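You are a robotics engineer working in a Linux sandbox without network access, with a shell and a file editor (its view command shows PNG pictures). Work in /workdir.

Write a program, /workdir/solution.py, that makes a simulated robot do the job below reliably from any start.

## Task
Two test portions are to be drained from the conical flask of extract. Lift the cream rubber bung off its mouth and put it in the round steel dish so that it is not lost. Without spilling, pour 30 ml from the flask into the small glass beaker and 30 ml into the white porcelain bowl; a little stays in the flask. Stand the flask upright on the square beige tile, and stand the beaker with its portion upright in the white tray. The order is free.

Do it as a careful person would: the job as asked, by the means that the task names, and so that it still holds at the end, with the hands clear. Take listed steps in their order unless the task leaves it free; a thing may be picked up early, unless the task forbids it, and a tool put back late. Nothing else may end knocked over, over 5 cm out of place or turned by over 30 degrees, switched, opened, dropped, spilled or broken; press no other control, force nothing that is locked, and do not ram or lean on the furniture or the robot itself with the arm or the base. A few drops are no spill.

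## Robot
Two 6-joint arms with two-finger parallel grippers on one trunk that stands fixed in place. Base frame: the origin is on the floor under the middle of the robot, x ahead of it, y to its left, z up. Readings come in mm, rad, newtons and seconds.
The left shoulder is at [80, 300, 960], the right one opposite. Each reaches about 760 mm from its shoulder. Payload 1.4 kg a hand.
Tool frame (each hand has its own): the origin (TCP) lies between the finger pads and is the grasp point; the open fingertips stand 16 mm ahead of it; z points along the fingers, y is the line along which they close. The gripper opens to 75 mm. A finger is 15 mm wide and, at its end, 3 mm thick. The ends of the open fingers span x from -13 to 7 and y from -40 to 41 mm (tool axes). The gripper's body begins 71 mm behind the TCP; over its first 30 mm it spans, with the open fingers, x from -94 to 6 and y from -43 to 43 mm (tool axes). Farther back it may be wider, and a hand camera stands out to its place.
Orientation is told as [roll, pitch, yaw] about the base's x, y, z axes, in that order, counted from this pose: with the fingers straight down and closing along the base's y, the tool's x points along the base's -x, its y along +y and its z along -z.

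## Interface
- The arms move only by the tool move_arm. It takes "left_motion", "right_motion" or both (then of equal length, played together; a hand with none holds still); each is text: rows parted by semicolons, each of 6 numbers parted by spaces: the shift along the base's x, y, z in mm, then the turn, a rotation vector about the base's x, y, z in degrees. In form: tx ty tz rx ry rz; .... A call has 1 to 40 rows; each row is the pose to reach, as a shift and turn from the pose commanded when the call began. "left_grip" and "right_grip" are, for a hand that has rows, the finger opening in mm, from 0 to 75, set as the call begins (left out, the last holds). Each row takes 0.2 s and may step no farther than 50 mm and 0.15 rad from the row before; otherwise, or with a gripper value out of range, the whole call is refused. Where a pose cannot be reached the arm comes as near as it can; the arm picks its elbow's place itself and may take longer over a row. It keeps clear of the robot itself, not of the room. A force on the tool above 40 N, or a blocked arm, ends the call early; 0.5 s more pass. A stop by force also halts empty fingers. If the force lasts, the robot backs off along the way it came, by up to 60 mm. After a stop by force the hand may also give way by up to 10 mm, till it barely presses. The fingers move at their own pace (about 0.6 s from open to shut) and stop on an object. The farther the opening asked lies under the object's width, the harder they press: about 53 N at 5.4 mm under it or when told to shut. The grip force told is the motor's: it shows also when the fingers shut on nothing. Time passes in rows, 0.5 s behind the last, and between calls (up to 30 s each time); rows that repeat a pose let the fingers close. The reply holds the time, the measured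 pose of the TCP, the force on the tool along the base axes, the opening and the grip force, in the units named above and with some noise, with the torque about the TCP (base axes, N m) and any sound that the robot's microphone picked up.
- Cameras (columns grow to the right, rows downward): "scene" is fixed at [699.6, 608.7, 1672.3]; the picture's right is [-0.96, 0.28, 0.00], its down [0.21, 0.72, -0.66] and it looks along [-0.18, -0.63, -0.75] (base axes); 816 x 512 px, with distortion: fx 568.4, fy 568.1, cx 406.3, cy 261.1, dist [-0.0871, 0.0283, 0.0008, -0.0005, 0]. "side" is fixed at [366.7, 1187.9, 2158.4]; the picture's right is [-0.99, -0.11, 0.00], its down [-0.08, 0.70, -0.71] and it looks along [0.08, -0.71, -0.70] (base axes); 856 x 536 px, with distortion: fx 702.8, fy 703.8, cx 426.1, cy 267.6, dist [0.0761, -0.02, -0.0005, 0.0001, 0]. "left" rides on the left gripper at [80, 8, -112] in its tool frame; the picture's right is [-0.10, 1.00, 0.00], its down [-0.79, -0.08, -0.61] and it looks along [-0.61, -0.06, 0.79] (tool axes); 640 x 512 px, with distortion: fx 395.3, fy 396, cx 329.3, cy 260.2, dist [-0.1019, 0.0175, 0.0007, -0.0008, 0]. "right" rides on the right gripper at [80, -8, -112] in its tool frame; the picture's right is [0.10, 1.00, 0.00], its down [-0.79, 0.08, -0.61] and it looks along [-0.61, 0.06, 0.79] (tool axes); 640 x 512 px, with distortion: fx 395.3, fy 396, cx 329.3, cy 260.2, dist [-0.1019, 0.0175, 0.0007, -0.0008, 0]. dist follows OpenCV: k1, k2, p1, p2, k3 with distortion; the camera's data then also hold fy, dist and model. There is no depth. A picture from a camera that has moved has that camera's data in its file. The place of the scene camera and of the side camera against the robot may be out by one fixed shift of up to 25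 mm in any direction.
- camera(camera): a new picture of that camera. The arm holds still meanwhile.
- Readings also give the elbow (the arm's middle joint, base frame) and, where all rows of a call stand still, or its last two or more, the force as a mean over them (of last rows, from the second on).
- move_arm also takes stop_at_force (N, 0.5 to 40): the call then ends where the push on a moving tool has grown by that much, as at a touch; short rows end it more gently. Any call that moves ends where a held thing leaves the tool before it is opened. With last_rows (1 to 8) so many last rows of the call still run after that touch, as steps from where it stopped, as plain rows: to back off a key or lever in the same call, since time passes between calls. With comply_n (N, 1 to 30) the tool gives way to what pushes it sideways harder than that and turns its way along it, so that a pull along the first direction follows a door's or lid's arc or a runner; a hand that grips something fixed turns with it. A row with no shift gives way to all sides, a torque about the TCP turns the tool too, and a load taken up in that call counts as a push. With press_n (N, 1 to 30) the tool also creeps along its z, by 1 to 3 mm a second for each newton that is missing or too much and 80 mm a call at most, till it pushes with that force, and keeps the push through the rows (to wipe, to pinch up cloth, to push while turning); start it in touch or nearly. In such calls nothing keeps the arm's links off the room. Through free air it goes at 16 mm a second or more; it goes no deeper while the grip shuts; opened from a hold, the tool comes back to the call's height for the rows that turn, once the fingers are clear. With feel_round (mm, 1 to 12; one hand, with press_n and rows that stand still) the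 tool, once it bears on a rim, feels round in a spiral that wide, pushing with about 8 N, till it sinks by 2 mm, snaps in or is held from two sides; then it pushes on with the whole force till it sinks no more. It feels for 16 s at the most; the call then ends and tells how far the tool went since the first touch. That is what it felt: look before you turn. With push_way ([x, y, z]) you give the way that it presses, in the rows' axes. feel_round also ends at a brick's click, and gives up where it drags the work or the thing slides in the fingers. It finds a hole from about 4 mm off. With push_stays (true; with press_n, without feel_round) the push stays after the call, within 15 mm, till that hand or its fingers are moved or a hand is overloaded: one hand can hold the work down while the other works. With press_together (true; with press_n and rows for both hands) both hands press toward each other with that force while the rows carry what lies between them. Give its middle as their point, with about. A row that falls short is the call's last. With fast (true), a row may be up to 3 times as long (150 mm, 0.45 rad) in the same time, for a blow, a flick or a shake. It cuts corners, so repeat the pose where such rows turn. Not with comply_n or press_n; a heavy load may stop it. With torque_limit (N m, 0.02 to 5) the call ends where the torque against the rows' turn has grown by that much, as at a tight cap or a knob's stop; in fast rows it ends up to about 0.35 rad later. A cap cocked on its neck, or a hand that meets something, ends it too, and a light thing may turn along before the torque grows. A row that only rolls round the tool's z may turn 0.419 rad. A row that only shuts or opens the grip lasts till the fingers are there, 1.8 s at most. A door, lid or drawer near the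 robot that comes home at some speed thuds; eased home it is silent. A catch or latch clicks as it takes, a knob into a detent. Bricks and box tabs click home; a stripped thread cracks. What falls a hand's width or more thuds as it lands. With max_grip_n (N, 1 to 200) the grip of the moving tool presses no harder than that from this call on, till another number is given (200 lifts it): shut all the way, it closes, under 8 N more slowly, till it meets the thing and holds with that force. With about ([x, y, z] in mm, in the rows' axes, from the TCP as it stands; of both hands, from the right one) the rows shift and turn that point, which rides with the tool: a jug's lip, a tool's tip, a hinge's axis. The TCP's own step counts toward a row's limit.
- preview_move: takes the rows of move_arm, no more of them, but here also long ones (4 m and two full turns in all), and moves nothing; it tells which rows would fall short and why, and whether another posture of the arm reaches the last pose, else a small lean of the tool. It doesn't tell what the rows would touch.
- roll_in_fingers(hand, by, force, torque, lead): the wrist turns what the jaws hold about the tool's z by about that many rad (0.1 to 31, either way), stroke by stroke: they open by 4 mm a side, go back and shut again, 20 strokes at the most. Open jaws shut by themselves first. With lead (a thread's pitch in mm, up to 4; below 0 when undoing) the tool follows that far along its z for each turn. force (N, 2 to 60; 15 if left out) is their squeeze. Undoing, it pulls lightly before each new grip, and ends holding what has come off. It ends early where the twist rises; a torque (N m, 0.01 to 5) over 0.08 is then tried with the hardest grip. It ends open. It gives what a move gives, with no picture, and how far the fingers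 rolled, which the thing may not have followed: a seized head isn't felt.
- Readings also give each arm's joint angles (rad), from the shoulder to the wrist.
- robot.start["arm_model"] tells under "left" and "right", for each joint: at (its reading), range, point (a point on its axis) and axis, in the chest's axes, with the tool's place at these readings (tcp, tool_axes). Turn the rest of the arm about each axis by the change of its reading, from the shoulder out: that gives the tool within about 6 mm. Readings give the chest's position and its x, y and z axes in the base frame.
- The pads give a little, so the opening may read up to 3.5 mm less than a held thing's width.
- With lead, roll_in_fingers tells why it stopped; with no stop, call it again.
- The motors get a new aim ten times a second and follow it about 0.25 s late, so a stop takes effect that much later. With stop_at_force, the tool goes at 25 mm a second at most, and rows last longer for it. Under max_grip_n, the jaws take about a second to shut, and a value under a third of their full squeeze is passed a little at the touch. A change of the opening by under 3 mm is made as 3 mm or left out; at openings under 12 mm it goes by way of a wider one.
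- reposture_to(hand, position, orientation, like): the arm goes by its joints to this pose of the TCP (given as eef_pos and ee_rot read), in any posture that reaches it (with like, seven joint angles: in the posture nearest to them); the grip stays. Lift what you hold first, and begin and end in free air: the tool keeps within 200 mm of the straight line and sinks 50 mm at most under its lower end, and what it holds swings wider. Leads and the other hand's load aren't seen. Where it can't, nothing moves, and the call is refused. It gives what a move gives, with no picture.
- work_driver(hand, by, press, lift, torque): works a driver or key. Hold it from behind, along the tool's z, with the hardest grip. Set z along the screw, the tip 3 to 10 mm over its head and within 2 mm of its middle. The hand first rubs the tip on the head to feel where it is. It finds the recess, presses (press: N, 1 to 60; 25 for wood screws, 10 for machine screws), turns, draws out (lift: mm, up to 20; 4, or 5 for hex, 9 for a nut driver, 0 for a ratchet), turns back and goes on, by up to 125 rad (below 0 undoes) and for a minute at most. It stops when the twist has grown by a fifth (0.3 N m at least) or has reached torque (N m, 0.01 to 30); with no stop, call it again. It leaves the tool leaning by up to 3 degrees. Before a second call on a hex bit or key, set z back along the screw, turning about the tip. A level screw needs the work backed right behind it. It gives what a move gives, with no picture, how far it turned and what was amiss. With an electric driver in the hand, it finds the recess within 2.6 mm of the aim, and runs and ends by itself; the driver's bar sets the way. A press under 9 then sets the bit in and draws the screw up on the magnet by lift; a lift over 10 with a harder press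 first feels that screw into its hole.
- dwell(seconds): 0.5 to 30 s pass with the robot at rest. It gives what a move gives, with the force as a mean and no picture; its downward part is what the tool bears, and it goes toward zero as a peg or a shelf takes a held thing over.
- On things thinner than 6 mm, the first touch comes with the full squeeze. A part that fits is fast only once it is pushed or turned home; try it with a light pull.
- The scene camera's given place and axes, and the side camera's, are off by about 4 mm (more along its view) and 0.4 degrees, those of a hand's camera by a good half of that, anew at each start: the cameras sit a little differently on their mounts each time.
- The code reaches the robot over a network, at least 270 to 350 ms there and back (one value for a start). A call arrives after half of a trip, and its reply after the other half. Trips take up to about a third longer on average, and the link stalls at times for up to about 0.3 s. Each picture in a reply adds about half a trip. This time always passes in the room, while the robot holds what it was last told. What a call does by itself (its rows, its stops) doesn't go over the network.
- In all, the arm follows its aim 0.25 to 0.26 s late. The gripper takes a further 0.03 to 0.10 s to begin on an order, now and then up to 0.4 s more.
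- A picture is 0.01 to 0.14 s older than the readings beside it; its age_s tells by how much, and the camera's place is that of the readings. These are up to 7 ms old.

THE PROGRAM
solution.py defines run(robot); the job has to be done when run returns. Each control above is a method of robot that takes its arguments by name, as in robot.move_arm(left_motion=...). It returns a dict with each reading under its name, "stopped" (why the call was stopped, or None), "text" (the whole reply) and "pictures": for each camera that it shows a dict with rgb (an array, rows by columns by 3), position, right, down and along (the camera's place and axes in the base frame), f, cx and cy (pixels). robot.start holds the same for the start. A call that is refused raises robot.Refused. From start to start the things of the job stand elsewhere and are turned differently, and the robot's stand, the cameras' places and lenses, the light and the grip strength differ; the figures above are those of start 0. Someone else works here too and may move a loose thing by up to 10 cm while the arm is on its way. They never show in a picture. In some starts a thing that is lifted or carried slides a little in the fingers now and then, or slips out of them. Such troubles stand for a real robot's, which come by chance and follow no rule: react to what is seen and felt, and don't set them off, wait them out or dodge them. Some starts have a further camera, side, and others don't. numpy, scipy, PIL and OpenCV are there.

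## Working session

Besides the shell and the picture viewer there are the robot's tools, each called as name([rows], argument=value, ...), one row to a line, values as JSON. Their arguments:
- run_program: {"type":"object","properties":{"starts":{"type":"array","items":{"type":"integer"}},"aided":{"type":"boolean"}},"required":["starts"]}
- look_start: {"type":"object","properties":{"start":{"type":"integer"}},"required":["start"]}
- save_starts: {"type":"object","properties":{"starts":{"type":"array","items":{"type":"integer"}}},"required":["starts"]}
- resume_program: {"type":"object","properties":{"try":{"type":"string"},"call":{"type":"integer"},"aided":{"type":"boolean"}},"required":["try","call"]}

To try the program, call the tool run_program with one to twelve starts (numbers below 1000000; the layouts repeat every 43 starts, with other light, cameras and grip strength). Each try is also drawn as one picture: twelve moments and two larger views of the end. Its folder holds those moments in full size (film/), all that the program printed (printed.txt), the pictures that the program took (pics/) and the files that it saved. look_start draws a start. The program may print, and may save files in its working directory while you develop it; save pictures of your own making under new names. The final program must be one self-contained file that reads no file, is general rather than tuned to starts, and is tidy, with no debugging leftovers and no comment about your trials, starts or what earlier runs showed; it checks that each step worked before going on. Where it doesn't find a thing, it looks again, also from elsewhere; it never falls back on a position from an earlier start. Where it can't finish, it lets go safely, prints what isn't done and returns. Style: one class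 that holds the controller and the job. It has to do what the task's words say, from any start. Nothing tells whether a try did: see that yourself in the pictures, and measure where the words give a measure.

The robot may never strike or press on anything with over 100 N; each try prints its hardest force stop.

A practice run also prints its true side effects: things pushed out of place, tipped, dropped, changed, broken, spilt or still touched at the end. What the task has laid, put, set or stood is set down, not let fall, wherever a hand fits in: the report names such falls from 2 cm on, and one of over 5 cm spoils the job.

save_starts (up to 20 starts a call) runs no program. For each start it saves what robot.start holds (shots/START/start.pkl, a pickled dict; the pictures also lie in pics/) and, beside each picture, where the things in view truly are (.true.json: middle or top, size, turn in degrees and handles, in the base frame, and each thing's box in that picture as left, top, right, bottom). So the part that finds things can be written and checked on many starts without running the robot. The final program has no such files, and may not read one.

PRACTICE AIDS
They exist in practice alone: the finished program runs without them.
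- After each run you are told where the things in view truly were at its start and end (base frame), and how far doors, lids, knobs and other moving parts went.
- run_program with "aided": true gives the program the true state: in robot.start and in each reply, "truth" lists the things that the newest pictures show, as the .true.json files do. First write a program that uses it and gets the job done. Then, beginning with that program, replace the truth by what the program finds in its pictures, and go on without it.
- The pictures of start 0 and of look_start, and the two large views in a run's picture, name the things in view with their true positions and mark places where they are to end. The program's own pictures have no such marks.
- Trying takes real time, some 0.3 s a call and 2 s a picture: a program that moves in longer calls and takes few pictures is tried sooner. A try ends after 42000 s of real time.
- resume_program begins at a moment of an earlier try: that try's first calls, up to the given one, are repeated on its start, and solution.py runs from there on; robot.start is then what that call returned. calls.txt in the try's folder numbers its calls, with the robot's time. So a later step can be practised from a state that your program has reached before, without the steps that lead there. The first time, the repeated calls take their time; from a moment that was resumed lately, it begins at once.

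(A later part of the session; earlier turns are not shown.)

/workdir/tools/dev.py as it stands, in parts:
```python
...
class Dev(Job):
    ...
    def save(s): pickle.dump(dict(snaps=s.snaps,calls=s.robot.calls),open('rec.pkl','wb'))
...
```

View /workdir/runs/031_start1650/film.png

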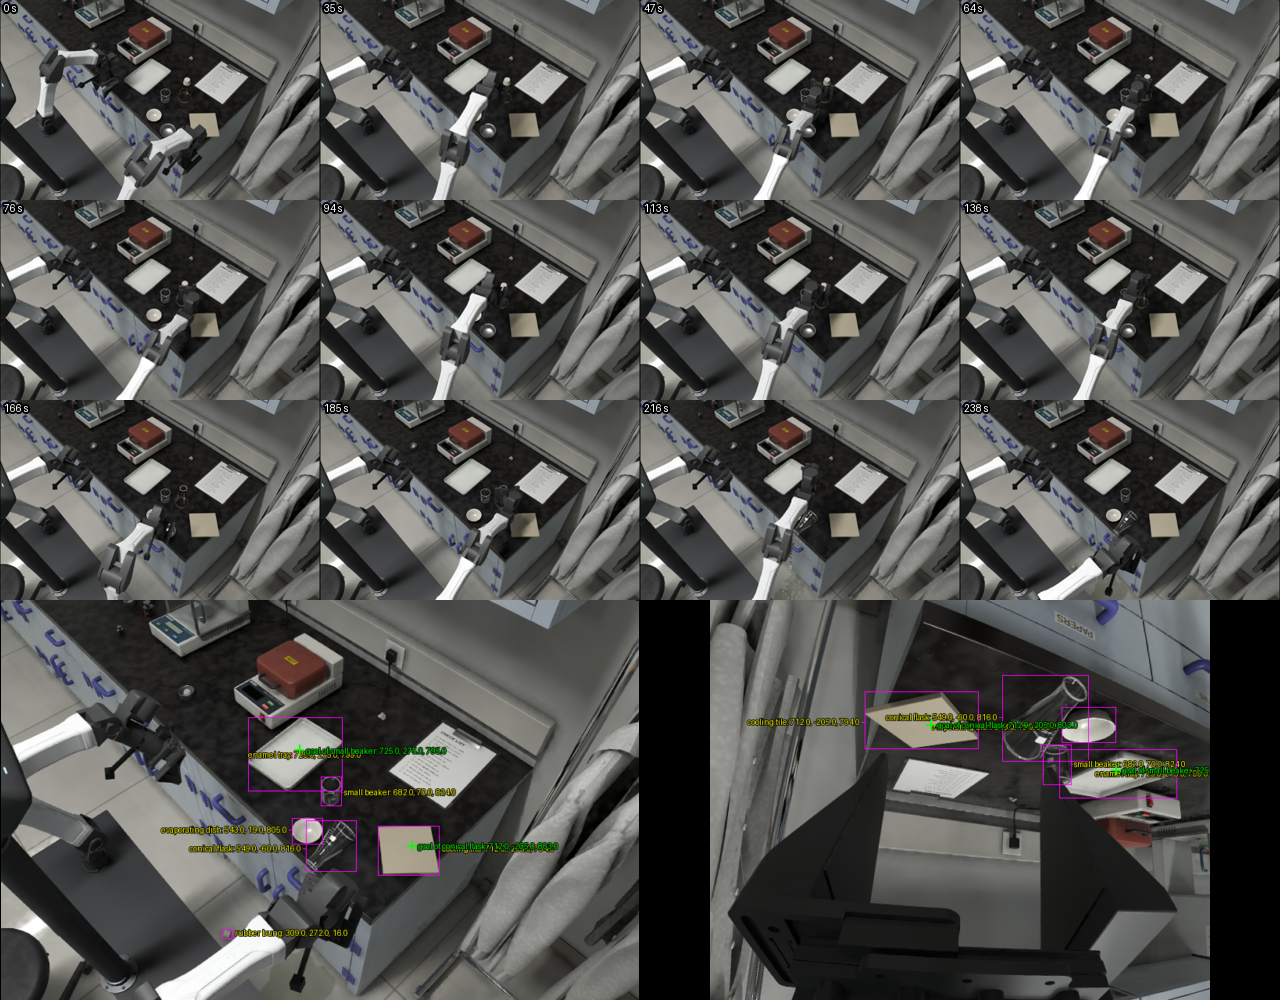

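```bash
cd /workdir; cat src/p4_job.py
```

```text
    # ------------------------------------------------------------ picking and placing

    def spot(self, name):
        """The middle of a thing's foot; None stands for the bench."""
        if name is None:
            return UP * self.bench()
        if name == "bung" and self.capped:
            return self.spot("flask") + UP * FLASK_HEIGHT
        return self.where(name)[:3, 3]

    def stands_on(self, name):
        return "flask" if name == "bung" and self.capped else self.support[name]

    def seed(self, hand, point):
        """Joint angles from which to solve for a pose near a point."""
        return np.array([self.heading(hand, point), 0.9, 1.6, -0.3, np.pi / 2, 0.0])

    def clear_path(self, hand, goals, margin, ignore=(), carried=None, slack=SLACK):
        """Whether an arm reaches a row of poses and keeps a margin to all else, the other arm aside."""
        path = self.solve_all(hand, goals, self.seed(hand, goals[0][:3, 3]), slack)
        return path is not None and self.room(hand, path, ("arm", *ignore), carried) >= margin

    def inspect(self, hand, name):
        """Look at a thing from close by, if the hand can get there."""
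        top = self.spot(name) + UP * BULK[name][-1][1]
        point = top - UP * 0.6 * (top[2] - self.bench())
        for distance, elevation in ((280, 38), (330, 30), (330, 48), (400, 30), (480, 25)):
            if self.travel(hand, self.vantage(hand, point, distance, elevation * DEG), margin=30):
                break
        return self.look(hand)

    def stays(self, name, *hands, least=GONE):
        """Look; whether a thing is seen to stand where it did."""
        before, views = self.spot(name), self.look(*hands)
        return name is None or (self.presence(views, name)[0] > least and np.linalg.norm(self.spot(name) - before) < 12)

    def look_again(self, name):
        """Take both arms out of the way, and look all over the bench for a thing that has been moved."""
        for hand in HANDS:
            self.withdraw(hand)
        views = self.look(*HANDS)
        if self.find(views, name, WORK_AREA, max(self.presence(views, name)[0] + 0.15, SEEN.get(name, 0.45))):
            self.fuse(views, [name])

    def locate(self, hand, name):
        """Look for a thing that has left the hand, on whatever it may have come to stand; gives views of it."""
        places = {None: around(self.spot(name), 260)}
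        for support in ("dish", "flask", "tile") if name == "bung" else ("tile", "tray"):
            places[support] = around(self.spot(support), 18 if support == "flask" else 1.7 * BULK[support][0][0])
        self.unsure.add(name)
        views = self.inspect(hand, name)
        for _ in range(2):
            leads = []
            for support, area in places.items():
                self.support[name] = support
                leads.append((*self.search(views, name, area), support))
            for score, spot, _, support in sorted(leads, key=lambda lead: -lead[0]):
                if score < 0.75 * SEEN[name]:
                    break
                self.support[name] = support
                self.put(name, spot, 0, 5)
                views = self.inspect(hand, name)
                if self.find(views, name, around(spot, 15), SEEN[name]):
                    self.fuse(views, [name])
                    return views
            self.withdraw(hand)
            views = self.look(*HANDS)
        self.support[name] = None
        raise RuntimeError(f"the {name} is not to be seen standing anywhere")

    @staticmethod
    def grip_of(hold):
        """The pose that a thing has in the tool's frame when it is taken with this hold."""
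        height, short, dip = hold
        return np.linalg.inv(backed(pose(UP * height, pointing(0, dip * DEG)), short))

    @staticmethod
    def standoff(goal):
        return shifted(backed(goal, 62), UP * 12)

    @staticmethod
    def lifted(goal):
        return shifted(backed(goal, 8), UP * 40)

    def grasp_pose(self, name, heading, hold):
        return pose(self.spot(name), UP * heading) @ np.linalg.inv(self.grip_of(hold))

    def plan_grasp(self, hand, name, suits=None, ignore=(), least=7):
        """A way (heading, hold) for a hand to take a thing, or None; suits tells which grips will do."""
        ignore = [name, *ignore] + ["flask"] * (self.stands_on(name) == "flask")
        verdicts = {}
        for margin in sorted({14, 7, least}, reverse=True):
            turns = (0, -15, 15, -30, 30, -45, 45, -60, 60) if margin >= 7 else (0, -5, 5, -10, 10, -20, 20, -30, 30)
            for turn in turns:
                for hold in GRASPS[name].holds:
                    heading = self.heading(hand, self.spot(name)) + turn * DEG
                    goal = self.grasp_pose(name, heading, hold)
                    stops = [backed(goal, 7 - margin), backed(goal, 30), self.standoff(goal), self.lifted(goal)]
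                    if verdicts.get(hold, True) and self.clear_path(hand, stops, margin, ignore):
                        verdicts[hold] = suits is None or suits(self.grip_of(hold))
                        if verdicts[hold]:
                            return heading, hold
        return None

    def close_in(self, hand, name, way, mark):
        """Ease the open fingers round a thing from its standoff, as long as the mark stays in place."""
        for distance in (20, 0, None):
            if not self.stays(mark, hand):
                return False
            goals = [backed(self.grasp_pose(name, *way), short) for short in range(4)]
            goal = next((goal for goal in goals if self.solve(hand, goal) is not None), goals[0])
            if distance is not None and not self.straight(hand, backed(goal, distance)):
                return False
        return self.settle(hand, goal) < 5

    def reach_for(self, hand, name, suits):
        """Bring the open fingers round a thing, following it if it is moved meanwhile."""
        mark = "flask" if self.stands_on(name) == "flask" else name
        for _ in range(4):
            if self.presence(self.inspect(hand, name), mark)[0] > GONE:
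                way = self.plan_grasp(hand, name, suits, least=2)
                if way is None:
                    return False
                if self.travel(hand, self.standoff(self.grasp_pose(name, *way))):
                    if self.close_in(hand, name, way, mark):
                        return True
                    self.straight(hand, self.standoff(self.tool(hand)))
            self.look_again(mark)
        return False

    def nearer(self, hand):
        """A pose for the held thing a little nearer to the arm than it stood, or None if there is no room."""
        arm = self.arms[hand]
        for distance in (35, 25, 15):
            frame = arm.origin[1] @ pose([-distance, 0, 0])
            goal = frame @ np.linalg.inv(arm.grip)
            if (self.clear_path(hand, [goal], 6, ["bench"])
                    and self.clear_path(hand, [self.standoff(goal)], 6, (), (None, None))):
                return frame
        return None

    def pick(self, hand, name, suits=None):
        """Take a thing and lift it a little; suits tells which grips will do for what follows.

        What only the fingertips reach stays just clear of the bench, to be set down nearer by.
        """
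        arm, grasp = self.arms[hand], GRASPS[name]
        if self.opening(hand) < 70:
            self.grip(hand, 75)
        if not self.reach_for(hand, name, suits):
            return False
        width = self.grip(hand, 0, grasp.force)
        tool, spot, support = self.tool(hand), self.spot(name), self.stands_on(name)
        grip = np.linalg.inv(tool) @ pose(spot, UP * np.arctan2(tool[1, 2], tool[0, 2]))
        grip[1, 3] -= apply(grip, UP * np.linalg.inv(grip)[2, 3])[1]
        if not well_gripped(name, grip, width, support == "flask"):
            self.let_go(hand)
            raise InterruptedError(f"the fingers missed the {name}")
        arm.held, arm.grip, arm.origin = name, grip, (support, tool @ grip)
        self.capped = self.capped and name != "bung"
        self.restart(name, grip, [1.5, 0.4, 1.5, 1e-3, 0.02, 0.01])
        self.follow(hand, [self.angles(hand)] * 4, weight=0.8 * grasp.weight, rest=0)
        nearer = None if support or firm(grip) else self.nearer(hand)
        raised = self.lifted(tool) if nearer is None else shifted(backed(tool, 5), UP * 18)
        if not self.straight(hand, raised, speed=6, weight=grasp.weight):
            self.straight(hand, tool, speed=3, weight=0.0)
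            self.release(hand, support)
            self.let_go(hand)
            raise InterruptedError(f"the {name} did not come up freely")
        if nearer is not None:
            arm.origin = None, nearer
            raise InterruptedError(f"only the fingertips reach the {name}")
        self.look(hand)
        self.check_hold(hand)
        return True

    def check_hold(self, hand):
        """Break off the step if the held thing no longer sits in the fingers as it was taken."""
        arm = self.arms[hand]
        if slippage(arm.grip, self.in_hand(arm.held)) > 1:
            raise InterruptedError(f"the {arm.held} slid in the fingers")

    def let_go(self, hand):
        """Open the fingers and draw them away from what they held; shut on nothing, they draw away first."""
        shut = self.opening(hand) < SHUT
        if not shut:
            self.grip(hand, 75)
        self.straight(hand, self.standoff(self.tool(hand)))
        if shut:
            self.grip(hand, 75)

    def plan_stand(self, hand, name, grip, spots, ignore=()):
        """A pose on one of the spots in which a thing with this grip can be stood, or None."""
        for margin in (14, 7):
            for spot in spots:
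                for turn in (0, -15, 15, -30, 30, -45, 45):
                    frame = pose(spot, UP * (self.heading(hand, spot) + turn * DEG))
                    goal = frame @ np.linalg.inv(grip)
                    empty = [backed(goal, -4), self.standoff(goal)]
                    if (self.clear_path(hand, empty, margin, [name, *ignore], (None, None))
                            and self.clear_path(hand, [self.lifted(goal)], margin, ignore, (name, grip))):
                        return frame
        return None

    def spots_on(self, support, name):
        """Places for a thing well inside the tile or the tray, the middle first."""
        frame = self.where(support)
        slack = np.array(HALF_SIDES[support]) - BULK[name][0][0] - (14 if support == "tile" else 28)
        grid = [np.array([a, b]) * slack for a in (0, -0.5, 0.5, -1, 1) for b in (0, -0.5, 0.5, -1, 1)]
        return [apply(frame, np.r_[offset, FLOORS[support]]) for offset in sorted(grid, key=np.linalg.norm)]

    def lower(self, hand, support, frame):
        """Ease the held thing down into a pose on a support and let go of it there, unless that moves."""
        name, base = self.arms[hand].held, self.spot(support)

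        def goal(height):
            return shifted(frame, self.spot(support) - base + UP * height) @ np.linalg.inv(self.in_hand(name))

        if not self.stays(support, *HANDS):
            return False
        self.straight(hand, goal(9), speed=6)
        if self.stays(support, hand):
            self.settle(hand, goal(5), within=2)
            self.straight(hand, goal(-3), speed=1.5, weight=0.0)
            if self.spot(name)[2] - frame[2, 3] < 12:
                self.release(hand, support)
                self.let_go(hand)
                return True
        self.straight(hand, self.lifted(self.tool(hand)), speed=6, weight=0.85 * GRASPS[name].weight)
        return False

    def stand(self, hand, support, spots=None):
        """Stand the held thing upright on the tile or the tray, or else on one of some spots of the bench."""
        name = self.arms[hand].held
        for _ in range(4):
            places = self.spots_on(support, name) if spots is None else spots
            frame = self.plan_stand(hand, name, self.in_hand(name), places)
            if frame is None:
                return False
            arrived = self.travel(hand, self.lifted(frame @ np.linalg.inv(self.in_hand(name))))
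            if arrived and self.lower(hand, support, frame):
                return True
            if support:
                self.look_again(support)
        return False

    def set_down(self, hand):
        """Put whatever a hand holds back where it was taken from, or else where it belongs."""
        arm = self.arms[hand]
        if arm.held == "bung":
            return self.stow_bung(hand)
        support, frame = arm.origin
        if np.linalg.norm(self.spot(arm.held) - frame[:3, 3]) < 60 and self.lower(hand, support, frame):
            return True
        return (self.stand(hand, support, [frame[:3, 3]]) or self.stand(hand, GOALS[arm.held])
                or self.stand(hand, None, self.free_spots(arm.held, self.look(*HANDS))))

    def over_dish(self, grip, axes, height):
        """The tool's pose that has the bung's lowest point at a height over the middle of the dish."""
        balls = moved_balls(pose(turn=axes) @ grip, thing_balls("bung"))
        ahead = 4 * rotation(UP * np.arctan2(axes[1, 2], axes[0, 2]))[:, 0]
        return pose(self.spot("dish") + ahead + UP * (height - (balls[:, 2] - balls[:, 3]).min()), axes)

    def plan_stow(self, hand, grip):
        """Tool axes with which a hand can reach into the dish with the bung, or None."""
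        for turn in (0, -20, 20, -40, 40):
            for dip in (46, 54, 62, 72):
                axes = pointing(self.heading(hand, self.spot("dish")) + turn * DEG, dip * DEG)
                goals = [self.over_dish(grip, axes, height) for height in (12, 65)]
                if self.clear_path(hand, goals, 9, ["dish"], (None, None)):
                    return axes
        return None

    def stow_bung(self, hand):
        """Set the held bung down in the dish."""
        grip = self.in_hand("bung")
        for _ in range(4):
            axes = self.plan_stow(hand, grip)
            arrived = axes is not None and self.travel(hand, self.over_dish(grip, axes, 65))
            if not (arrived and self.stays("dish", *HANDS)):
                self.look_again("dish")
                continue
            self.straight(hand, self.over_dish(grip, axes, 26))
            self.look(hand)
            self.settle(hand, self.over_dish(grip, axes, 16))
            self.straight(hand, self.over_dish(grip, axes, 5), speed=2, weight=0.0)
            above = shifted(self.tool(hand), UP * 65)
            self.release(hand, "dish")
            self.grip(hand, 48)
            self.straight(hand, above)
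            self.grip(hand, 75)
            return True
        return False

    @staticmethod
    def attempt(step):
        """Do a step as far as it goes; a thing that slips ends it."""
        try:
            step()
        except InterruptedError as trouble:
            print(f"{trouble}; taking it anew")

    def carry(self, hand, name, deliver, suits=None):
        """Try to pick a thing up and deliver it. Either way the hand ends empty and the thing is seen to stand."""
        arm = self.arms[hand]
        self.withdraw(HANDS[hand == "left"])
        self.attempt(lambda: self.pick(hand, name, suits) and deliver())
        if arm.held:
            self.attempt(lambda: self.set_down(hand))
        if arm.held:
            raise RuntimeError(f"found no way to set the {name} down")
        if self.opening(hand) < 70:
            self.let_go(hand)
        self.check_stand(hand, "flask" if name == "bung" and self.capped else name)

    def shows_bung(self, views):
        """Whether the pictures bear out the flask with the bung on it as well as without."""
        shares = {}
        for capped in (not self.capped, self.capped):
            self.capped = capped
            shares[capped] = self.presence(views, "flask")[0]
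        return shares[True] > shares[False] - 0.04

    def check_stand(self, hand, name):
        """Make sure where a thing stands after it was handled. The flask may have lost its bung meanwhile."""
        stoppered = name == "flask" and self.capped
        views = [] if name in self.unsure else self.inspect(hand, name)
        if not views or self.presence(views, name)[0] < SEEN[name] - 0.12:
            self.capped = self.capped and not stoppered
            views = self.locate(hand, name)
        if stoppered:
            self.capped = self.shows_bung(views)
            if not self.capped:
                self.put("bung", self.spot(name), 0, 5)
                self.locate(hand, "bung")
```

```bash
cd /workdir; cat src/p6_work.py src/p3_move.py; ls runs/031_start1650/pics | tr '\n' ' '
```

```text
    # ------------------------------------------------------------ making room

    def pours_with(self, grip):
        """Whether the right hand, holding the flask so, can do the pours that are due and reach the tile."""
        if not firm(grip):
            return False
        for vessel in self.due:
            plans = islice(self.pour_plans(vessel, grip, 8, 14), 6)
            if not any(next(self.lookouts(plan, grip), None) for plan in plans):
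                return False
        return self.plan_stand("right", "flask", grip, self.spots_on("tile", "flask")) is not None

    def hand_for_bung(self, ignore=()):
        """A hand that can take the bung and reach into the dish with it, or None."""
        for hand in ("right", "left"):
            if self.plan_grasp(hand, "bung", lambda grip: self.plan_stow(hand, grip) is not None, ignore):
                return hand
        return None

    def flask_at_hand(self, suits=None, ignore=()):
        """Whether the bung can be taken, if it is still on, and then the flask by the right hand."""
        return ((not self.capped or self.hand_for_bung(ignore) is not None)
                and self.plan_grasp("right", "flask", suits, ignore) is not None)

    def fits_tray(self, grip):
        return self.plan_stand("left", "beaker", grip, self.spots_on("tray", "beaker")) is not None

    def workable(self):
        return (self.flask_at_hand(self.pours_with)
                and self.plan_grasp("left", "beaker", self.fits_tray, ["flask"]) is not None)

    def bare(self, views, spot, radius):
        """Whether some picture shows nothing but the dark bench round a spot."""
        disc = np.vstack([ring(share * radius, 0, 0, 48)[:, :3] for share in np.linspace(0.1, 1, 16)]) + spot
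        for view in views:
            pixels = project(view, apply(np.linalg.inv(self.eye(view)), disc))
            if sample(view.clear, pixels).mean() > 0.97 and sample(view.brightness, pixels).max() < -0.7:
                return True
        return False

    def free_spots(self, name, views):
        """Bare places on the bench for a thing, the nearest first."""
        (near, _), (right, left) = WORK_AREA
        spots = np.array([[x, y, self.bench()] for x in range(near + 100, 780, 25)
                          for y in range(right + 200, left - 200, 25)])
        radius = BULK[name][0][0]
        for other in set(STANDING) - {name}:
            spots = spots[footprint_distance(other, self.where(other), spots) > radius + 25]
        distances = np.linalg.norm(spots - self.spot(name), axis=1)
        spots = spots[distances > 35][np.argsort(distances[distances > 35])]
        return [spot for spot in spots if self.bare(views, spot, radius + 10)]

    def holds_if(self, name, spot, test):
        """The outcome of a test, were a thing standing at spot."""
        anchor = self.anchor[name]
        self.anchor[name] = shifted(anchor, spot - self.spot(name))
        outcome = test()
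        self.anchor[name] = anchor
        return outcome

    def shift_thing(self, name, test):
        """Move a thing to the nearest bare place where the test holds, with either hand; whether that was tried."""
        hands = sorted(HANDS, key=lambda hand: np.linalg.norm(self.spot(name) - self.arms[hand].points[0]))
        hands = ([hand for hand in hands if self.plan_grasp(hand, name, firm)]
                 or [hand for hand in hands if self.plan_grasp(hand, name, least=4)][:1])
        for spot in self.free_spots(name, self.look(*HANDS)) if hands else ():
            if not all(self.holds_if(name, spot + shift, test) for shift in ([0, 0, 0], [8, 8, 0], [-8, -8, 0])):
                continue
            for hand in hands:
                def suits(grip):
                    return self.plan_stand(hand, name, grip, [spot]) is not None

                if self.plan_grasp(hand, name, suits, least=4):
                    self.carry(hand, name, lambda: self.stand(hand, None, [spot]), suits)
                    self.withdraw(hand)
                    return True
        return False

    def free_flask(self, suits, least):
        """Move the beaker if it keeps both hands from a grip on the flask that suits; whether that was tried."""
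        def free(ignore=()):
            return any(self.plan_grasp(hand, "flask", suits, ignore, least) for hand in HANDS)

        return not free() and free(["beaker"]) and self.shift_thing("beaker", free)

    def arrange(self):
        """Move the flask into the right hand's reach and the beaker out of its way, as far as needed."""
        for _ in range(6):
            if self.workable():
                return
            for hand in HANDS:
                self.withdraw(hand)
            if self.flask_at_hand(None, ["beaker"]) and self.shift_thing("beaker", self.workable):
                continue
            if self.free_flask(firm, 7) or self.free_flask(None, 7) or self.free_flask(None, 4):
                continue
            if not (self.shift_thing("flask", self.workable) or self.shift_thing("flask", self.flask_at_hand)):
                return

    # ------------------------------------------------------------ the job

    def placed(self, name):
        """Whether a thing was last seen standing where it belongs, with all its foot."""
        goal = GOALS[name]
        if self.support[name] != goal or self.holder(name) or name in self.unsure:
            return False
        return name == "bung" or footprint_distance(goal, self.where(goal), self.spot(name)) < 4 - BULK[name][0][0]

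    def undone(self):
        """What is still to do, in words."""
        return ([f"the {name} is not in its place on the {GOALS[name]}" for name in GOALS if not self.placed(name)]
                + [f"the {vessel} holds {amount:.0f} ml" for vessel, amount in self.portions.items()
                   if abs(amount - PORTION) > 4])

    def unstop(self):
        for _ in range(4):
            if self.capped and not self.hand_for_bung():
                self.arrange()
            hand = self.hand_for_bung() or "right"
            self.carry(hand, "bung", lambda: self.stow_bung(hand))
            if self.placed("bung"):
                del self.anchor["bung"]
                return

    def share_out(self):
        for _ in range(4):
            if self.capped or self.support["bung"] == "flask":
                return
            if self.due:
                self.arrange()
            self.carry("right", "flask", self.drain, self.pours_with)
            if self.placed("flask") and not self.due:
                return

    def serve(self):
        for _ in range(4):
            self.carry("left", "beaker", lambda: self.stand("left", "tray"), self.fits_tray)
            if self.placed("beaker"):
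                return

    def clear_hands(self):
        for hand in HANDS:
            if self.arms[hand].held:
                self.attempt(lambda: self.set_down(hand))
            if not self.arms[hand].held:
                self.withdraw(hand)

    def work(self):
        """Do the job, step by step; a step that can't be done is told and left."""
        for step in (self.survey, self.unstop, self.share_out, self.serve, self.clear_hands):
            stuck = step != self.survey and (self.unsure - {"bung"} or any(arm.held for arm in self.arms.values()))
            try:
                if step == self.clear_hands or not stuck:
                    step()
            except (RuntimeError, self.robot.Refused) as trouble:
                print(f"given up: {trouble}")
        amounts = " and ".join(f"{amount:.0f} ml in the {vessel}" for vessel, amount in self.portions.items())
        print("not done: " + "; ".join(self.undone()) if self.undone() else f"done, with {amounts}")

    # ------------------------------------------------------------ moving

    def solve(self, hand, goal, seed=None, slack=0.0):
        """True joint angles that put the tool at goal with room left for the joints' lag, or None."""
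        arm = self.arms[hand]
        angles, reached = solve_arm(arm, goal @ np.linalg.inv(self.offset(hand)),
                                    self.angles(hand) if seed is None else seed)
        read = angles - self.state[self.slot[hand + " joints"]]
        told = read + self.sag(hand, angles, arm.weight)
        low, high = arm.limits.T
        inside = all(((value > low + slack) & (value < high - slack)).all() for value in (angles, read, told))
        return angles if reached and inside else None

    def solve_all(self, hand, goals, seed=None, slack=0.0):
        """The joint path through a row of poses, or None."""
        path = []
        for goal in goals:
            seed = self.solve(hand, goal, seed, slack)
            if seed is None:
                return None
            path.append(seed)
        return path

    def sag(self, hand, angles, weight):
        """How far the joints give under the weight (N) of what the hand holds."""
        arm = self.arms[hand]
        if not weight or not arm.held:
            return np.zeros(6)
        tool, points, axes = chain(arm, angles)
        centre = apply(tool @ self.in_hand(arm.held), UP * 0.33 * BULK[arm.held][-1][1])
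        return (np.cross(centre - points, UP * weight) * axes).sum(1) / STIFFNESS

    def swept(self, hand, path, carried=None):
        """Balls that cover the arm and its load, (name, grip), along a joint path."""
        name = self.arms[hand].held
        name, grip = carried or (name, name and self.in_hand(name))
        balls = []
        for angles in path:
            tool, points, _ = chain(self.arms[hand], angles)
            tool = tool @ self.offset(hand)
            balls += [moved_balls(tool, hand_balls(held_width(name, grip) if name else 75)), link_balls(points)]
            if name:
                balls.append(moved_balls(tool @ grip, thing_balls(name)))
        return np.vstack(balls)

    def room(self, hand, path, ignore=(), carried=None):
        """The least distance from the arm and its load to anything else, along a joint path."""
        name = carried[0] if carried else self.arms[hand].held
        balls = self.swept(hand, path, carried)
        distances = [np.inf if "bench" in ignore else (balls[:, 2] - balls[:, 3]).min() - self.bench()]
        for other in self.anchor:
            if other != name and other not in ignore and not self.holder(other):
                topped = other == "flask" and self.capped
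                distances.append(ball_distance(other, self.where(other), balls, topped * BUNG_HEIGHT))
        if "arm" not in ignore:
            other = HANDS[hand == "left"]
            distances.append(apart(balls, self.swept(other, [self.angles(other)])) - ARM_GAP)
        return min(distances)

    def send(self, hand, aims, **options):
        """Have an arm's motors follow a row of joint angles, as the readings count them."""
        arm = self.arms[hand]
        for first in range(0, len(aims), 40):
            origin, part = chain(arm, arm.aim)[0], aims[first:first + 40]
            rows = [gap(chain(arm, aim)[0], origin) / [1, 1, 1, DEG, DEG, DEG] for aim in part]
            before = self.readings(hand)
            self.reply = self.robot.move_arm(
                **{hand + "_motion": ";".join(" ".join(f"{value:.3f}" for value in row) for row in rows)}, **options)
            self.loosen(hand + " joints", 0.3 * DEG * np.sqrt(np.linalg.norm(self.readings(hand) - before)))
            self.loosen(hand, np.array([1, 1, 1, 0, 0, 0]) * np.sqrt(np.linalg.norm(self.readings(hand) - before)))
            short = self.reply["stopped"] or any("out of reach" in key for key in self.reply)
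            arm.aim = self.readings(hand) if short else part[-1]
            if short and "now the measured" not in self.reply["text"]:
                arm.aim = arm.aim + self.sag(hand, self.angles(hand), arm.weight)
            if arm.held and (self.opening(hand) < SHUT or "left the tool" in str(self.reply["stopped"])):
                name = arm.held
                self.release(hand, None)
                self.unsure.add(name)
                raise InterruptedError(f"the {name} slipped out of the fingers")
            if short:
                return False
        return True

    def release(self, hand, support):
        """Take in that a hand's thing now stands on a support, right under where it was held."""
        arm = self.arms[hand]
        self.support[arm.held] = support
        self.put(arm.held, self.where(arm.held)[:3, 3], 0, 3)
        arm.held, arm.weight = None, 0.0

    def follow(self, hand, path, weight=None, rest=2, **options):
        """Go through true joint angles, aiming ahead for the load and the friction; whether the tool got there.

        With weight, the load that the arm is to bear changes to that on the way.
        """
        arm, last = self.arms[hand], self.angles(hand)
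        error = last - self.readings(hand)
        excess = arm.aim - self.readings(hand) - self.sag(hand, last, arm.weight)
        play = np.clip(excess, -FRICTION, FRICTION)
        bias = excess - play
        weights = np.linspace(arm.weight, arm.weight if weight is None else weight, len(path) + 1)[1:]
        aims = []
        for angles, load in zip(path, weights):
            play = np.clip(play + 3 * (angles - last), -FRICTION, FRICTION)
            bias = bias * np.exp(-np.abs(angles - last).max() / 0.5)
            aim = angles - error + self.sag(hand, angles, load) + play + bias
            aims.append(np.clip(aim, *(arm.limits + [-0.025, 0.025]).T))
            last = angles
        arm.weight = weights[-1]
        sent = self.send(hand, aims + aims[-1:] * rest, **options)
        return sent and np.linalg.norm(gap(chain(arm, last)[0], chain(arm, self.angles(hand))[0])[:3]) < 25

    def run_path(self, hand, path, speed=None, **options):
        """Follow a joint path at a pace that suits what the hand holds."""
        speed = speed or (14 if self.arms[hand].held else 26)
        return self.follow(hand, paced(self.arms[hand], [self.angles(hand)] + list(path), speed), **options)

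    def straight(self, hand, goal, speed=8, **options):
        """Go the short way to a pose nearby."""
        path = self.solve_all(hand, swing(self.arms[hand].points[0], self.tool(hand), goal))
        return path is not None and self.run_path(hand, path, speed, **options)

    def settle(self, hand, goal, within=1.5):
        """Correct the tool's pose until it is within so many mm of goal or is held up; gives what is left."""
        error = np.full(6, np.inf)
        for attempt in range(4):
            before, error = error, gap(goal, self.tool(hand))
            left = max(np.linalg.norm(error[:3]), 150 * np.linalg.norm(error[3:]))
            held_up = left > 7 and np.linalg.norm((error - before)[:3]) < 0.3 * left
            angles = self.solve(hand, goal)
            if left < within or held_up or attempt == 3 or angles is None:
                return left
            self.follow(hand, np.linspace(self.angles(hand), angles, 3 + int(left / 10))[1:])

    def route(self, hand, goal, margin=15, ignore=()):
        """A joint path to goal that keeps clear of everything, or None."""
        base, start = self.arms[hand].points[0], self.tool(hand)
        end = self.solve(hand, goal)
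        if end is None:
            return None
        here, there = (self.room(hand, [angles], ignore) - 2 for angles in (self.angles(hand), end))
        margin = min(margin, here, max(there, 3))

        def drawn_back(frame, height, pull):
            out = (frame[:3, 3] - base) * [1, 1, 0]
            pull = np.clip(np.linalg.norm(out) - 330, 0, pull)
            return shifted(frame, UP * max(self.bench() + height - frame[2, 3], 0) - pull * out / np.linalg.norm(out))

        for height in (0, 100, 120, 140, 190, 240, 290, 340):
            for pull in (0, 60, 130, 220):
                stops = [start, drawn_back(start, height, pull), drawn_back(goal, height, pull), goal]
                path = self.solve_all(hand, [frame for a, b in zip(stops, stops[1:]) for frame in swing(base, a, b)])
                if path is not None and self.room(hand, path, ignore) >= margin:
                    return path
        return None

    def travel(self, hand, goal, **options):
        """Go to a pose by a clear way."""
        path = self.route(hand, goal, **options)
        return path is not None and self.run_path(hand, path)

    def grip(self, hand, opening, force=200):
        """Move the fingers while the arm keeps still; gives the opening that they stop at."""
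        rows = 6 if opening == 0 else 3
        self.send(hand, [self.arms[hand].aim] * rows, **{hand + "_grip": opening}, max_grip_n=force)
        return self.opening(hand)

    def heading(self, hand, point):
        """The direction from an arm's first joint to a point."""
        return np.arctan2(*(np.asarray(point)[1::-1] - self.arms[hand].points[0][1::-1]))

    def rest_pose(self, hand):
        """Drawn back from the bench, with the hand's camera on the things."""
        side = 1 if hand == "left" else -1
        return pose([330, 285 * side, self.bench() + 235], pointing(-20 * DEG * side, 52 * DEG))

    def withdraw(self, hand):
        """Take an arm out of the way; with a load, back over where that stood."""
        arm, goal = self.arms[hand], self.rest_pose(hand)
        if arm.held:
            goal = self.lifted(arm.origin[1] @ np.linalg.inv(self.in_hand(arm.held)))
        return np.linalg.norm(gap(goal, self.tool(hand))[:3]) < 20 or self.travel(hand, goal)

    def vantage(self, hand, point, distance, elevation, turn=0.0):
        """The pose from which a hand's camera has a point in the clear part of its picture."""
        heading = self.heading(hand, point) + turn
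        axes = pointing(heading, elevation + 19 * DEG)
        return pose(point - distance * pointing(heading, elevation)[:, 2] - axes @ self.arms[hand].mount[:3, 3], axes)

    def survey(self):
        """Draw the arms back and find all the things, looking from further places if need be."""
        for hand in HANDS:
            self.withdraw(hand)
        views = [self.take_view(camera) for camera in self.fixed + list(HANDS)]
        for view in views[-2:]:
            self.check_mount(view)
        self.discover(views)
        for turn, dip in ((15, 62), (-25, 62), (0, 42), (-35, 45)):
            if not self.unsure:
                break
            for hand, side in zip(HANDS, (1, -1)):
                frame = self.rest_pose(hand)
                self.travel(hand, pose(frame[:3, 3], pointing((turn - 20) * DEG * side, dip * DEG)))
            self.discover([self.take_view(camera) for camera in self.fixed + list(HANDS)])
        if self.unsure:
            raise RuntimeError("could not find the " + " and the ".join(sorted(self.unsure)))
000_left.json 000_left.png 000_right.json 000_right.png 000_scene.json 000_scene.png 000_side.json 000_side.png 004_scene.json 004_scene.png 005_side.json 005_side.png 006_left.json 006_left.png 007_right.json 007_right.png 008_scene.json 008_scene.png 009_side.json 009_side.png 010_left.json 010_left.png 011_right.json 011_right.png 014_scene.json 014_scene.png 015_side.json 015_side.png 016_right.json 016_right.png 019_scene.json 019_scene.png 020_side.json 020_side.png 021_right.json 021_right.png 023_scene.json 023_scene.png 024_side.json 024_side.png 025_right.json 025_right.png 027_scene.json 027_scene.png 028_side.json 028_side.png 029_right.json 029_right.png 037_scene.json 037_scene.png 038_side.json 038_side.png 039_right.json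 039_right.png 042_scene.json 042_scene.png 043_side.json 043_side.png 044_left.json 044_left.png 045_right.json 045_right.png 048_scene.json 048_scene.png 049_side.json 049_side.png 050_right.json 050_right.png 058_scene.json 058_scene.png 059_side.json 059_side.png 060_right.json 060_right.png 065_scene.json 065_scene.png 066_side.json 066_side.png 067_right.json 067_right.png 069_scene.json 069_scene.png 070_side.json 070_side.png 071_right.json 071_right.png 073_scene.json 073_scene.png 074_side.json 074_side.png 075_right.json 075_right.png 077_scene.json 077_scene.png 078_side.json 078_side.png 079_right.json 079_right.png 085_scene.json 085_scene.png 086_side.json 086_side.png 087_right.json 087_right.png 089_scene.json 089_scene.png 090_side.json 090_side.png 091_left.json 091_left.png 092_right.json 092_right.png 094_scene.json 094_scene.png 095_side.json 095_side.png 096_right.json 096_right.png 104_scene.json 104_scene.png 105_side.json 105_side.png 106_right.json 106_right.png 108_scene.json 108_scene.png 109_side.json 109_side.png 110_right.json 110_right.png 112_scene.json 112_scene.png 113_side.json 113_side.png 114_right.json 114_right.png 116_scene.json 116_scene.png 117_side.json 117_side.png 118_right.json 118_right.png 120_scene.json 120_scene.png 121_side.json 121_side.png 122_right.json 122_right.png 130_scene.json 130_scene.png 131_side.json 131_side.png 132_right.json 132_right.png 138_scene.json 138_scene.png 139_side.json 139_side.png 140_right.json 140_right.png 142_scene.json 142_scene.png 143_side.json 143_side.png 144_left.json 144_left.png 145_right.json 145_right.png 146_scene.json 146_scene.png 147_side.json 147_side.png 148_left.json 148_left.png 149_right.json 149_right.png 
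```

```bash
cd /workdir; python -c "
from PIL import Image
d='runs/031_start1650/pics/'
names=['110_right','114_right','118_right','122_right','116_scene','120_scene']
W,H=620,440
im=Image.new('RGB',(2*W,3*H))
for i,n in enumerate(names):
    im.paste(Image.open(d+n+'.png').resize((W,H)),((i%2)*W,(i//2)*H))
im.save('view/a.png')
"; cat runs/031_start1650/pics/122_right.json | head -c 900; head -c 600 runs/031_start1650/calls.txt
```

```text
{"position": [660.3, -113.5, 846.5], "right": [-0.7964, 0.5988, -0.0856], "down": [-0.3538, -0.3463, 0.8689], "along": [0.4905, 0.7222, 0.4876], "f": 395.3, "cx": 329.3, "cy": 260.2, "fy": 396.0, "dist": [-0.1019, 0.0175, 0.0007, -0.0008, 0], "model": "radial", "age_s": 0.046}1 3.6 s move_arm
2 7.3 s move_arm
3 7.6 s camera
4 8.3 s camera
5 8.9 s camera
6 9.5 s camera
7 19.4 s camera
8 20.0 s camera
9 20.6 s camera
10 21.2 s camera
11 34.7 s move_arm
12 35.1 s camera
13 35.7 s camera
14 36.2 s camera
15 41.0 s move_arm
16 41.4 s camera
17 42.0 s camera
18 42.6 s camera
19 46.3 s move_arm
20 46.7 s camera
21 47.3 s camera
22 47.9 s camera
23 50.7 s move_arm
24 51.2 s camera
25 51.7 s camera
26 52.3 s camera
27 54.4 s move_arm
28 56.3 s move_arm
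29 58.7 s move_arm
30 60.4 s move_arm
31 63.5 s move_arm
32 63.9 s camera
33 64.5 s camera
34 65.0 s camera
35 69.9 s move_
```

View /workdir/view/a.png

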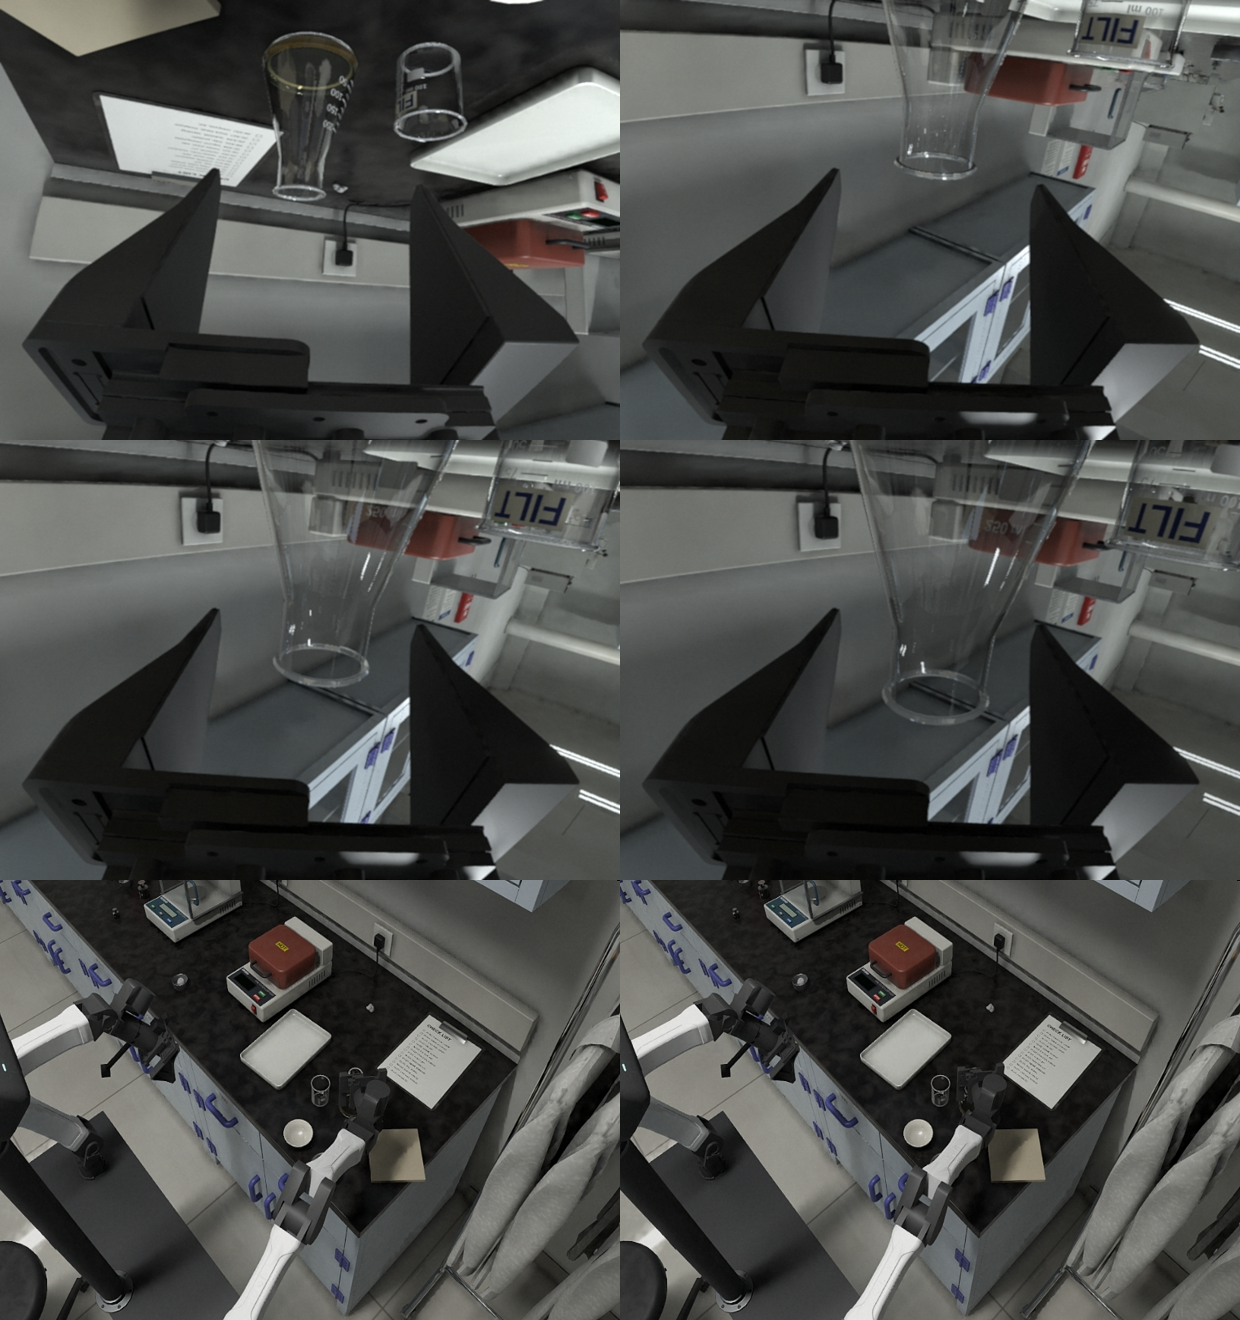

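```bash
cd /workdir; python -c "
from PIL import Image
d='runs/031_start1650/pics/'
names=['132_right','130_scene','131_side','138_scene','139_side','140_right']
W,H=620,440
im=Image.new('RGB',(2*W,3*H))
for i,n in enumerate(names):
    im.paste(Image.open(d+n+'.png').resize((W,H)),((i%2)*W,(i//2)*H))
im.save('view/a.png')
"; cat runs/031_start1650/pics/132_right.json | head -c 900; cat src/p5_pour.py
```

```text
{"position": [652.9, -120.6, 881.2], "right": [-0.7993, 0.5963, -0.0735], "down": [-0.3418, -0.3507, 0.872], "along": [0.4942, 0.7221, 0.4842], "f": 395.3, "cx": 329.3, "cy": 260.2, "fy": 396.0, "dist": [-0.1019, 0.0175, 0.0007, -0.0008, 0], "model": "radial", "age_s": 0.05}
    # ------------------------------------------------------------ pouring

    def pour_pose(self, plan, tilt, grip=None):
        """The tool's pose for a tilt of the flask, with the lip as low over the vessel as the hand allows."""
        grip = self.in_hand("flask") if grip is None else grip
        radius, rim = BULK[plan.vessel][0]
        axes = rotation(UP * plan.heading) @ rotation([0, tilt, 0]) @ rotation(-UP * plan.side)
        lip = UP * (rim + max(0, 205 * np.cos(tilt) - 6)) - SETBACK[plan.vessel] * rotation(UP * plan.heading)[:, 0]
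        flask = pose(lip - axes @ [LIP_RADIUS * np.cos(plan.side), LIP_RADIUS * np.sin(plan.side), FLASK_HEIGHT], axes)
        tool = flask @ np.linalg.inv(grip)
        x, y, z, size = np.vstack([moved_balls(tool, hand_balls(held_width("flask", grip))),
                                   moved_balls(flask, thing_balls("flask"))]).T
        floor = np.clip(rim - 2 * (np.hypot(x, y) - size - radius - 2), 5, rim) + RIM_GAP
        return shifted(tool, self.spot(plan.vessel) + UP * (max((floor + size - z).max(), 0) + plan.rise))

    def pour_poses(self, plan, grip=None):
        """Poses along the whole of a pour."""
        return [self.pour_pose(plan, tilt, grip) for tilt in (*WAY_TILTS, LAST_TILT[plan.vessel])]

    def fall(self, plan, grip):
        """How high the lip is over the vessel's rim while the extract runs."""
        mouth = apply(self.pour_pose(plan, LAST_TILT[plan.vessel] - 5 * DEG, grip) @ grip, UP * FLASK_HEIGHT)
        return mouth[2] - LIP_RADIUS - self.spot(plan.vessel)[2] - BULK[plan.vessel][0][1]

    def pour_plans(self, vessel, grip, margin=6, highest=40):
        """The ways to tip the flask over a vessel that the right arm can follow to the end, the best first."""
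        ahead = self.heading("right", self.spot(vessel))
        kinds = [SimpleNamespace(vessel=vessel, heading=0, side=side * DEG, rise=rise)
                 for side in POUR_SIDES for rise in (0, 5, 11, 18)]
        for kind in kinds:
            kind.fall = self.fall(kind, grip)
            kind.flaw = 0.025 * kind.fall + 0.15 * (kind.side < 0)
        for kind in sorted(kinds, key=lambda kind: kind.flaw):
            for turn in (0, 12, -12, 25, -25, 40, -40, 55, -55) if kind.fall <= highest else ():
                plan = SimpleNamespace(**{**vars(kind), "heading": ahead + kind.side + turn * DEG})
                if self.clear_path("right", self.pour_poses(plan, grip), margin, [vessel], ("flask", grip), POUR_SLACK):
                    yield plan

    def lookouts(self, plan, grip):
        """Poses from which the left hand's camera can read the level during a pour, as (flaw, pose), best first."""
        goals = self.pour_poses(plan, grip)
        path = self.solve_all("right", goals, self.seed("right", goals[0][:3, 3]))
        busy, blocking = (self.swept("right", part, ("flask", grip)) for part in (path, path[-2:]))
        target = self.spot(plan.vessel) + UP * 17
        if plan.vessel == "bowl":
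            blocking = np.vstack([blocking, moved_balls(self.where("beaker"), thing_balls("beaker"))])
        wall = ring(24 if plan.vessel == "beaker" else 33, 0, 0, 36)
        choices = []
        for distance in (290, 320, 350, 380, 420):
            for rank, elevation in enumerate(WATCH_ANGLES[plan.vessel]):
                for turn in range(-75, 46, 15):
                    goal = self.vantage("left", target, distance, elevation * DEG, turn * DEG)
                    eye = (goal @ self.arms["left"].mount)[:3, 3]
                    side = facing(wall, eye - target)
                    read = wall[side > 0.7 if plan.vessel == "beaker" else side < 0.2, :3] + target
                    choices.append((distance / 1000 + 0.05 * rank - in_sight(eye, read, blocking).mean() + 0.74, goal))
        for flaw, goal in sorted(choices, key=lambda choice: choice[0]):
            angles = self.solve("left", goal, self.seed("left", goal[:3, 3]), SLACK) if flaw < 0.7 else None
            if angles is not None and self.room("left", [angles], ["arm", "flask"]) > 25:
                balls = self.swept("left", [angles])
                if apart(balls, busy) > ARM_GAP + 15 and not ((balls[:, 0] > 610) & (balls[:, 1] > 260)).any():
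                    yield flaw, goal

    def plan_pour(self, vessel, grip):
        """Ways to pour into a vessel with a good view of its level, the best first."""
        ranked = []
        for plan in islice(self.pour_plans(vessel, grip), 16):
            if len(ranked) > 2 and min(flaw for flaw, _ in ranked) < plan.flaw + 0.15:
                break
            ranked += [(flaw + plan.flaw, plan) for flaw, _ in islice(self.lookouts(plan, grip), 1)]
        return [plan for _, plan in sorted(ranked, key=lambda entry: entry[0])]

    def take_position(self, vessel, tried):
        """Hold the flask upright over a vessel, with the left hand's camera on it; gives the plan, or None."""
        for _ in range(5):
            self.withdraw("left")
            grip = self.in_hand("flask")
            plans = self.plan_pour(vessel, grip)
            if not plans:
                return None
            plan = plans[tried % len(plans)]
            lookouts = [goal for _, goal in islice(self.lookouts(plan, grip), 8)]
            arrived = self.travel("right", self.pour_pose(plan, 0))
            stayed = self.stays(vessel, *HANDS)
            self.check_hold("right")
            if arrived and stayed:
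                arrived = any(self.travel("left", goal) for goal in lookouts)
                stayed = self.stays(vessel, *HANDS)
            if not stayed:
                self.look_again(vessel)
                continue
            plan.path = self.solve_all("right", self.pour_poses(plan))
            if arrived and plan.path is not None:
                return plan
            tried += 1
        return None

    def tilt(self):
        return np.arccos(np.clip(self.where("flask")[2, 2], -1, 1))

    def make_way(self):
        """If the left arm has just held up the right one, move it a little further off; whether that was done."""
        steps = [(0, 25, 0), (0, 0, 25), (25, 0, 0)] if "meet the other arm" in self.reply["text"] else []
        return any(self.travel("left", shifted(self.tool("left"), step)) for step in steps)

    def tip(self, plan, tilt, speed):
        """Tip the flask about its lip."""
        for _ in range(3):
            tilts = np.linspace(self.tilt(), tilt, int(abs(tilt - self.tilt()) / (4 * DEG)) + 2)[1:]
            path = self.solve_all("right", [self.pour_pose(plan, value) for value in tilts])
            if path is not None and self.run_path("right", path, speed):
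                return True
            if not self.make_way():
                break
        return False

    def tip_on(self, plan, tilt, step):
        """Tip the flask a little further. The motors' aims move on as they are, so no joint turns back."""
        path = self.solve_all("right", [self.pour_pose(plan, tilt), self.pour_pose(plan, tilt + step)])
        if path is None:
            return False
        aims = [self.arms["right"].aim + share * (path[1] - path[0]) for share in (0.3, 0.7, 1)]
        return self.send("right", aims) or self.make_way()

    def tip_back(self, plan):
        """Cut off the stream and right the flask, if need be along the joint path that was planned."""
        self.tip(plan, max(self.tilt() - 25 * DEG, 0), 18)
        if not self.tip(plan, 0, 22):
            self.run_path("right", [angles for angles, tilt in zip(plan.path, WAY_TILTS) if tilt <= self.tilt()][::-1])

    def gauge(self, vessel):
        """What a vessel holds (ml), as the left hand's camera reads it."""
        view = self.take_view("left")
        frame = self.relative(view, vessel)
        frame = fitted(view, contour(vessel, np.linalg.inv(frame)[:3, 3], filled=True), frame)
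        return volume(vessel, beaker_level(view, frame) if vessel == "beaker" else bowl_level(view, frame))

    def measure(self, vessel):
        """What a vessel holds once the stream has run out and the waves have died down."""
        self.reply = self.robot.dwell(seconds=3)
        return np.median([self.gauge(vessel) for _ in range(3)])

    def lean(self, plan):
        """Tip the flask to where it is about to run; whether it and the vessel are then where they should be."""
        for short, speed, least in ((28, 18, GONE), (12, 10, -1)):
            arrived = self.tip(plan, self.brink - short * DEG, speed)
            stayed = self.stays(plan.vessel, *HANDS, least=least)
            self.check_hold("right")
            if not (arrived and stayed):
                return False
        return True

    def dose(self, plan):
        """Tip on until the vessel holds a portion, in steps that shrink with what is missing."""
        vessel = plan.vessel
        tilt = min(self.brink + 0.4 * (PORTION - self.portions[vessel]) / YIELD - DEG, MOST_TILT[vessel])
        tipped = self.tip(plan, tilt, 10)
        for _ in range(20):
            self.brink = self.tilt()
            self.portions[vessel] = self.measure(vessel) + UNSEEN[vessel]
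            missing = PORTION - self.portions[vessel]
            step = min(np.clip(0.7 * missing, 1.5, 9) / YIELD, MOST_TILT[vessel] - tilt)
            if missing < 0.8 or not tipped or step < 0.1 * DEG or not self.tip_on(plan, tilt, step):
                return
            tilt += step

    def pour(self, vessel):
        """Pour a portion into a vessel, check it at rest and top it up; whether there is no more to be done."""
        arm, plan = self.arms["right"], None
        for tried in range(4):
            plan = plan or self.take_position(vessel, tried)
            if plan is None:
                break
            before = self.portions[vessel]
            self.brink = np.clip(self.brink, FIRST_TILT, FIRST_TILT + DEG + sum(self.portions.values()) / YIELD)
            try:
                ready = self.lean(plan)
                if ready:
                    self.dose(plan)
            finally:
                if arm.held:
                    arm.weight -= 0.01 * (self.portions[vessel] - before)
                    self.tip_back(plan)
            if not ready:
                plan = None
                continue
            amount = self.portions[vessel] = self.measure(vessel)
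            if amount < PORTION - 3:
                self.look("right")
                self.check_hold("right")
            run_dry = amount < before + 1 and self.brink > MOST_TILT[vessel] - 2 * DEG
            if amount >= PORTION - 3 or run_dry:
                self.due.remove(vessel)
                break
        self.withdraw("left")
        return vessel not in self.due

    def drain(self):
        """Pour what is due from the held flask, then stand it on the tile."""
        return all(self.pour(vessel) for vessel in list(self.due)) and self.stand("right", "tile")
```

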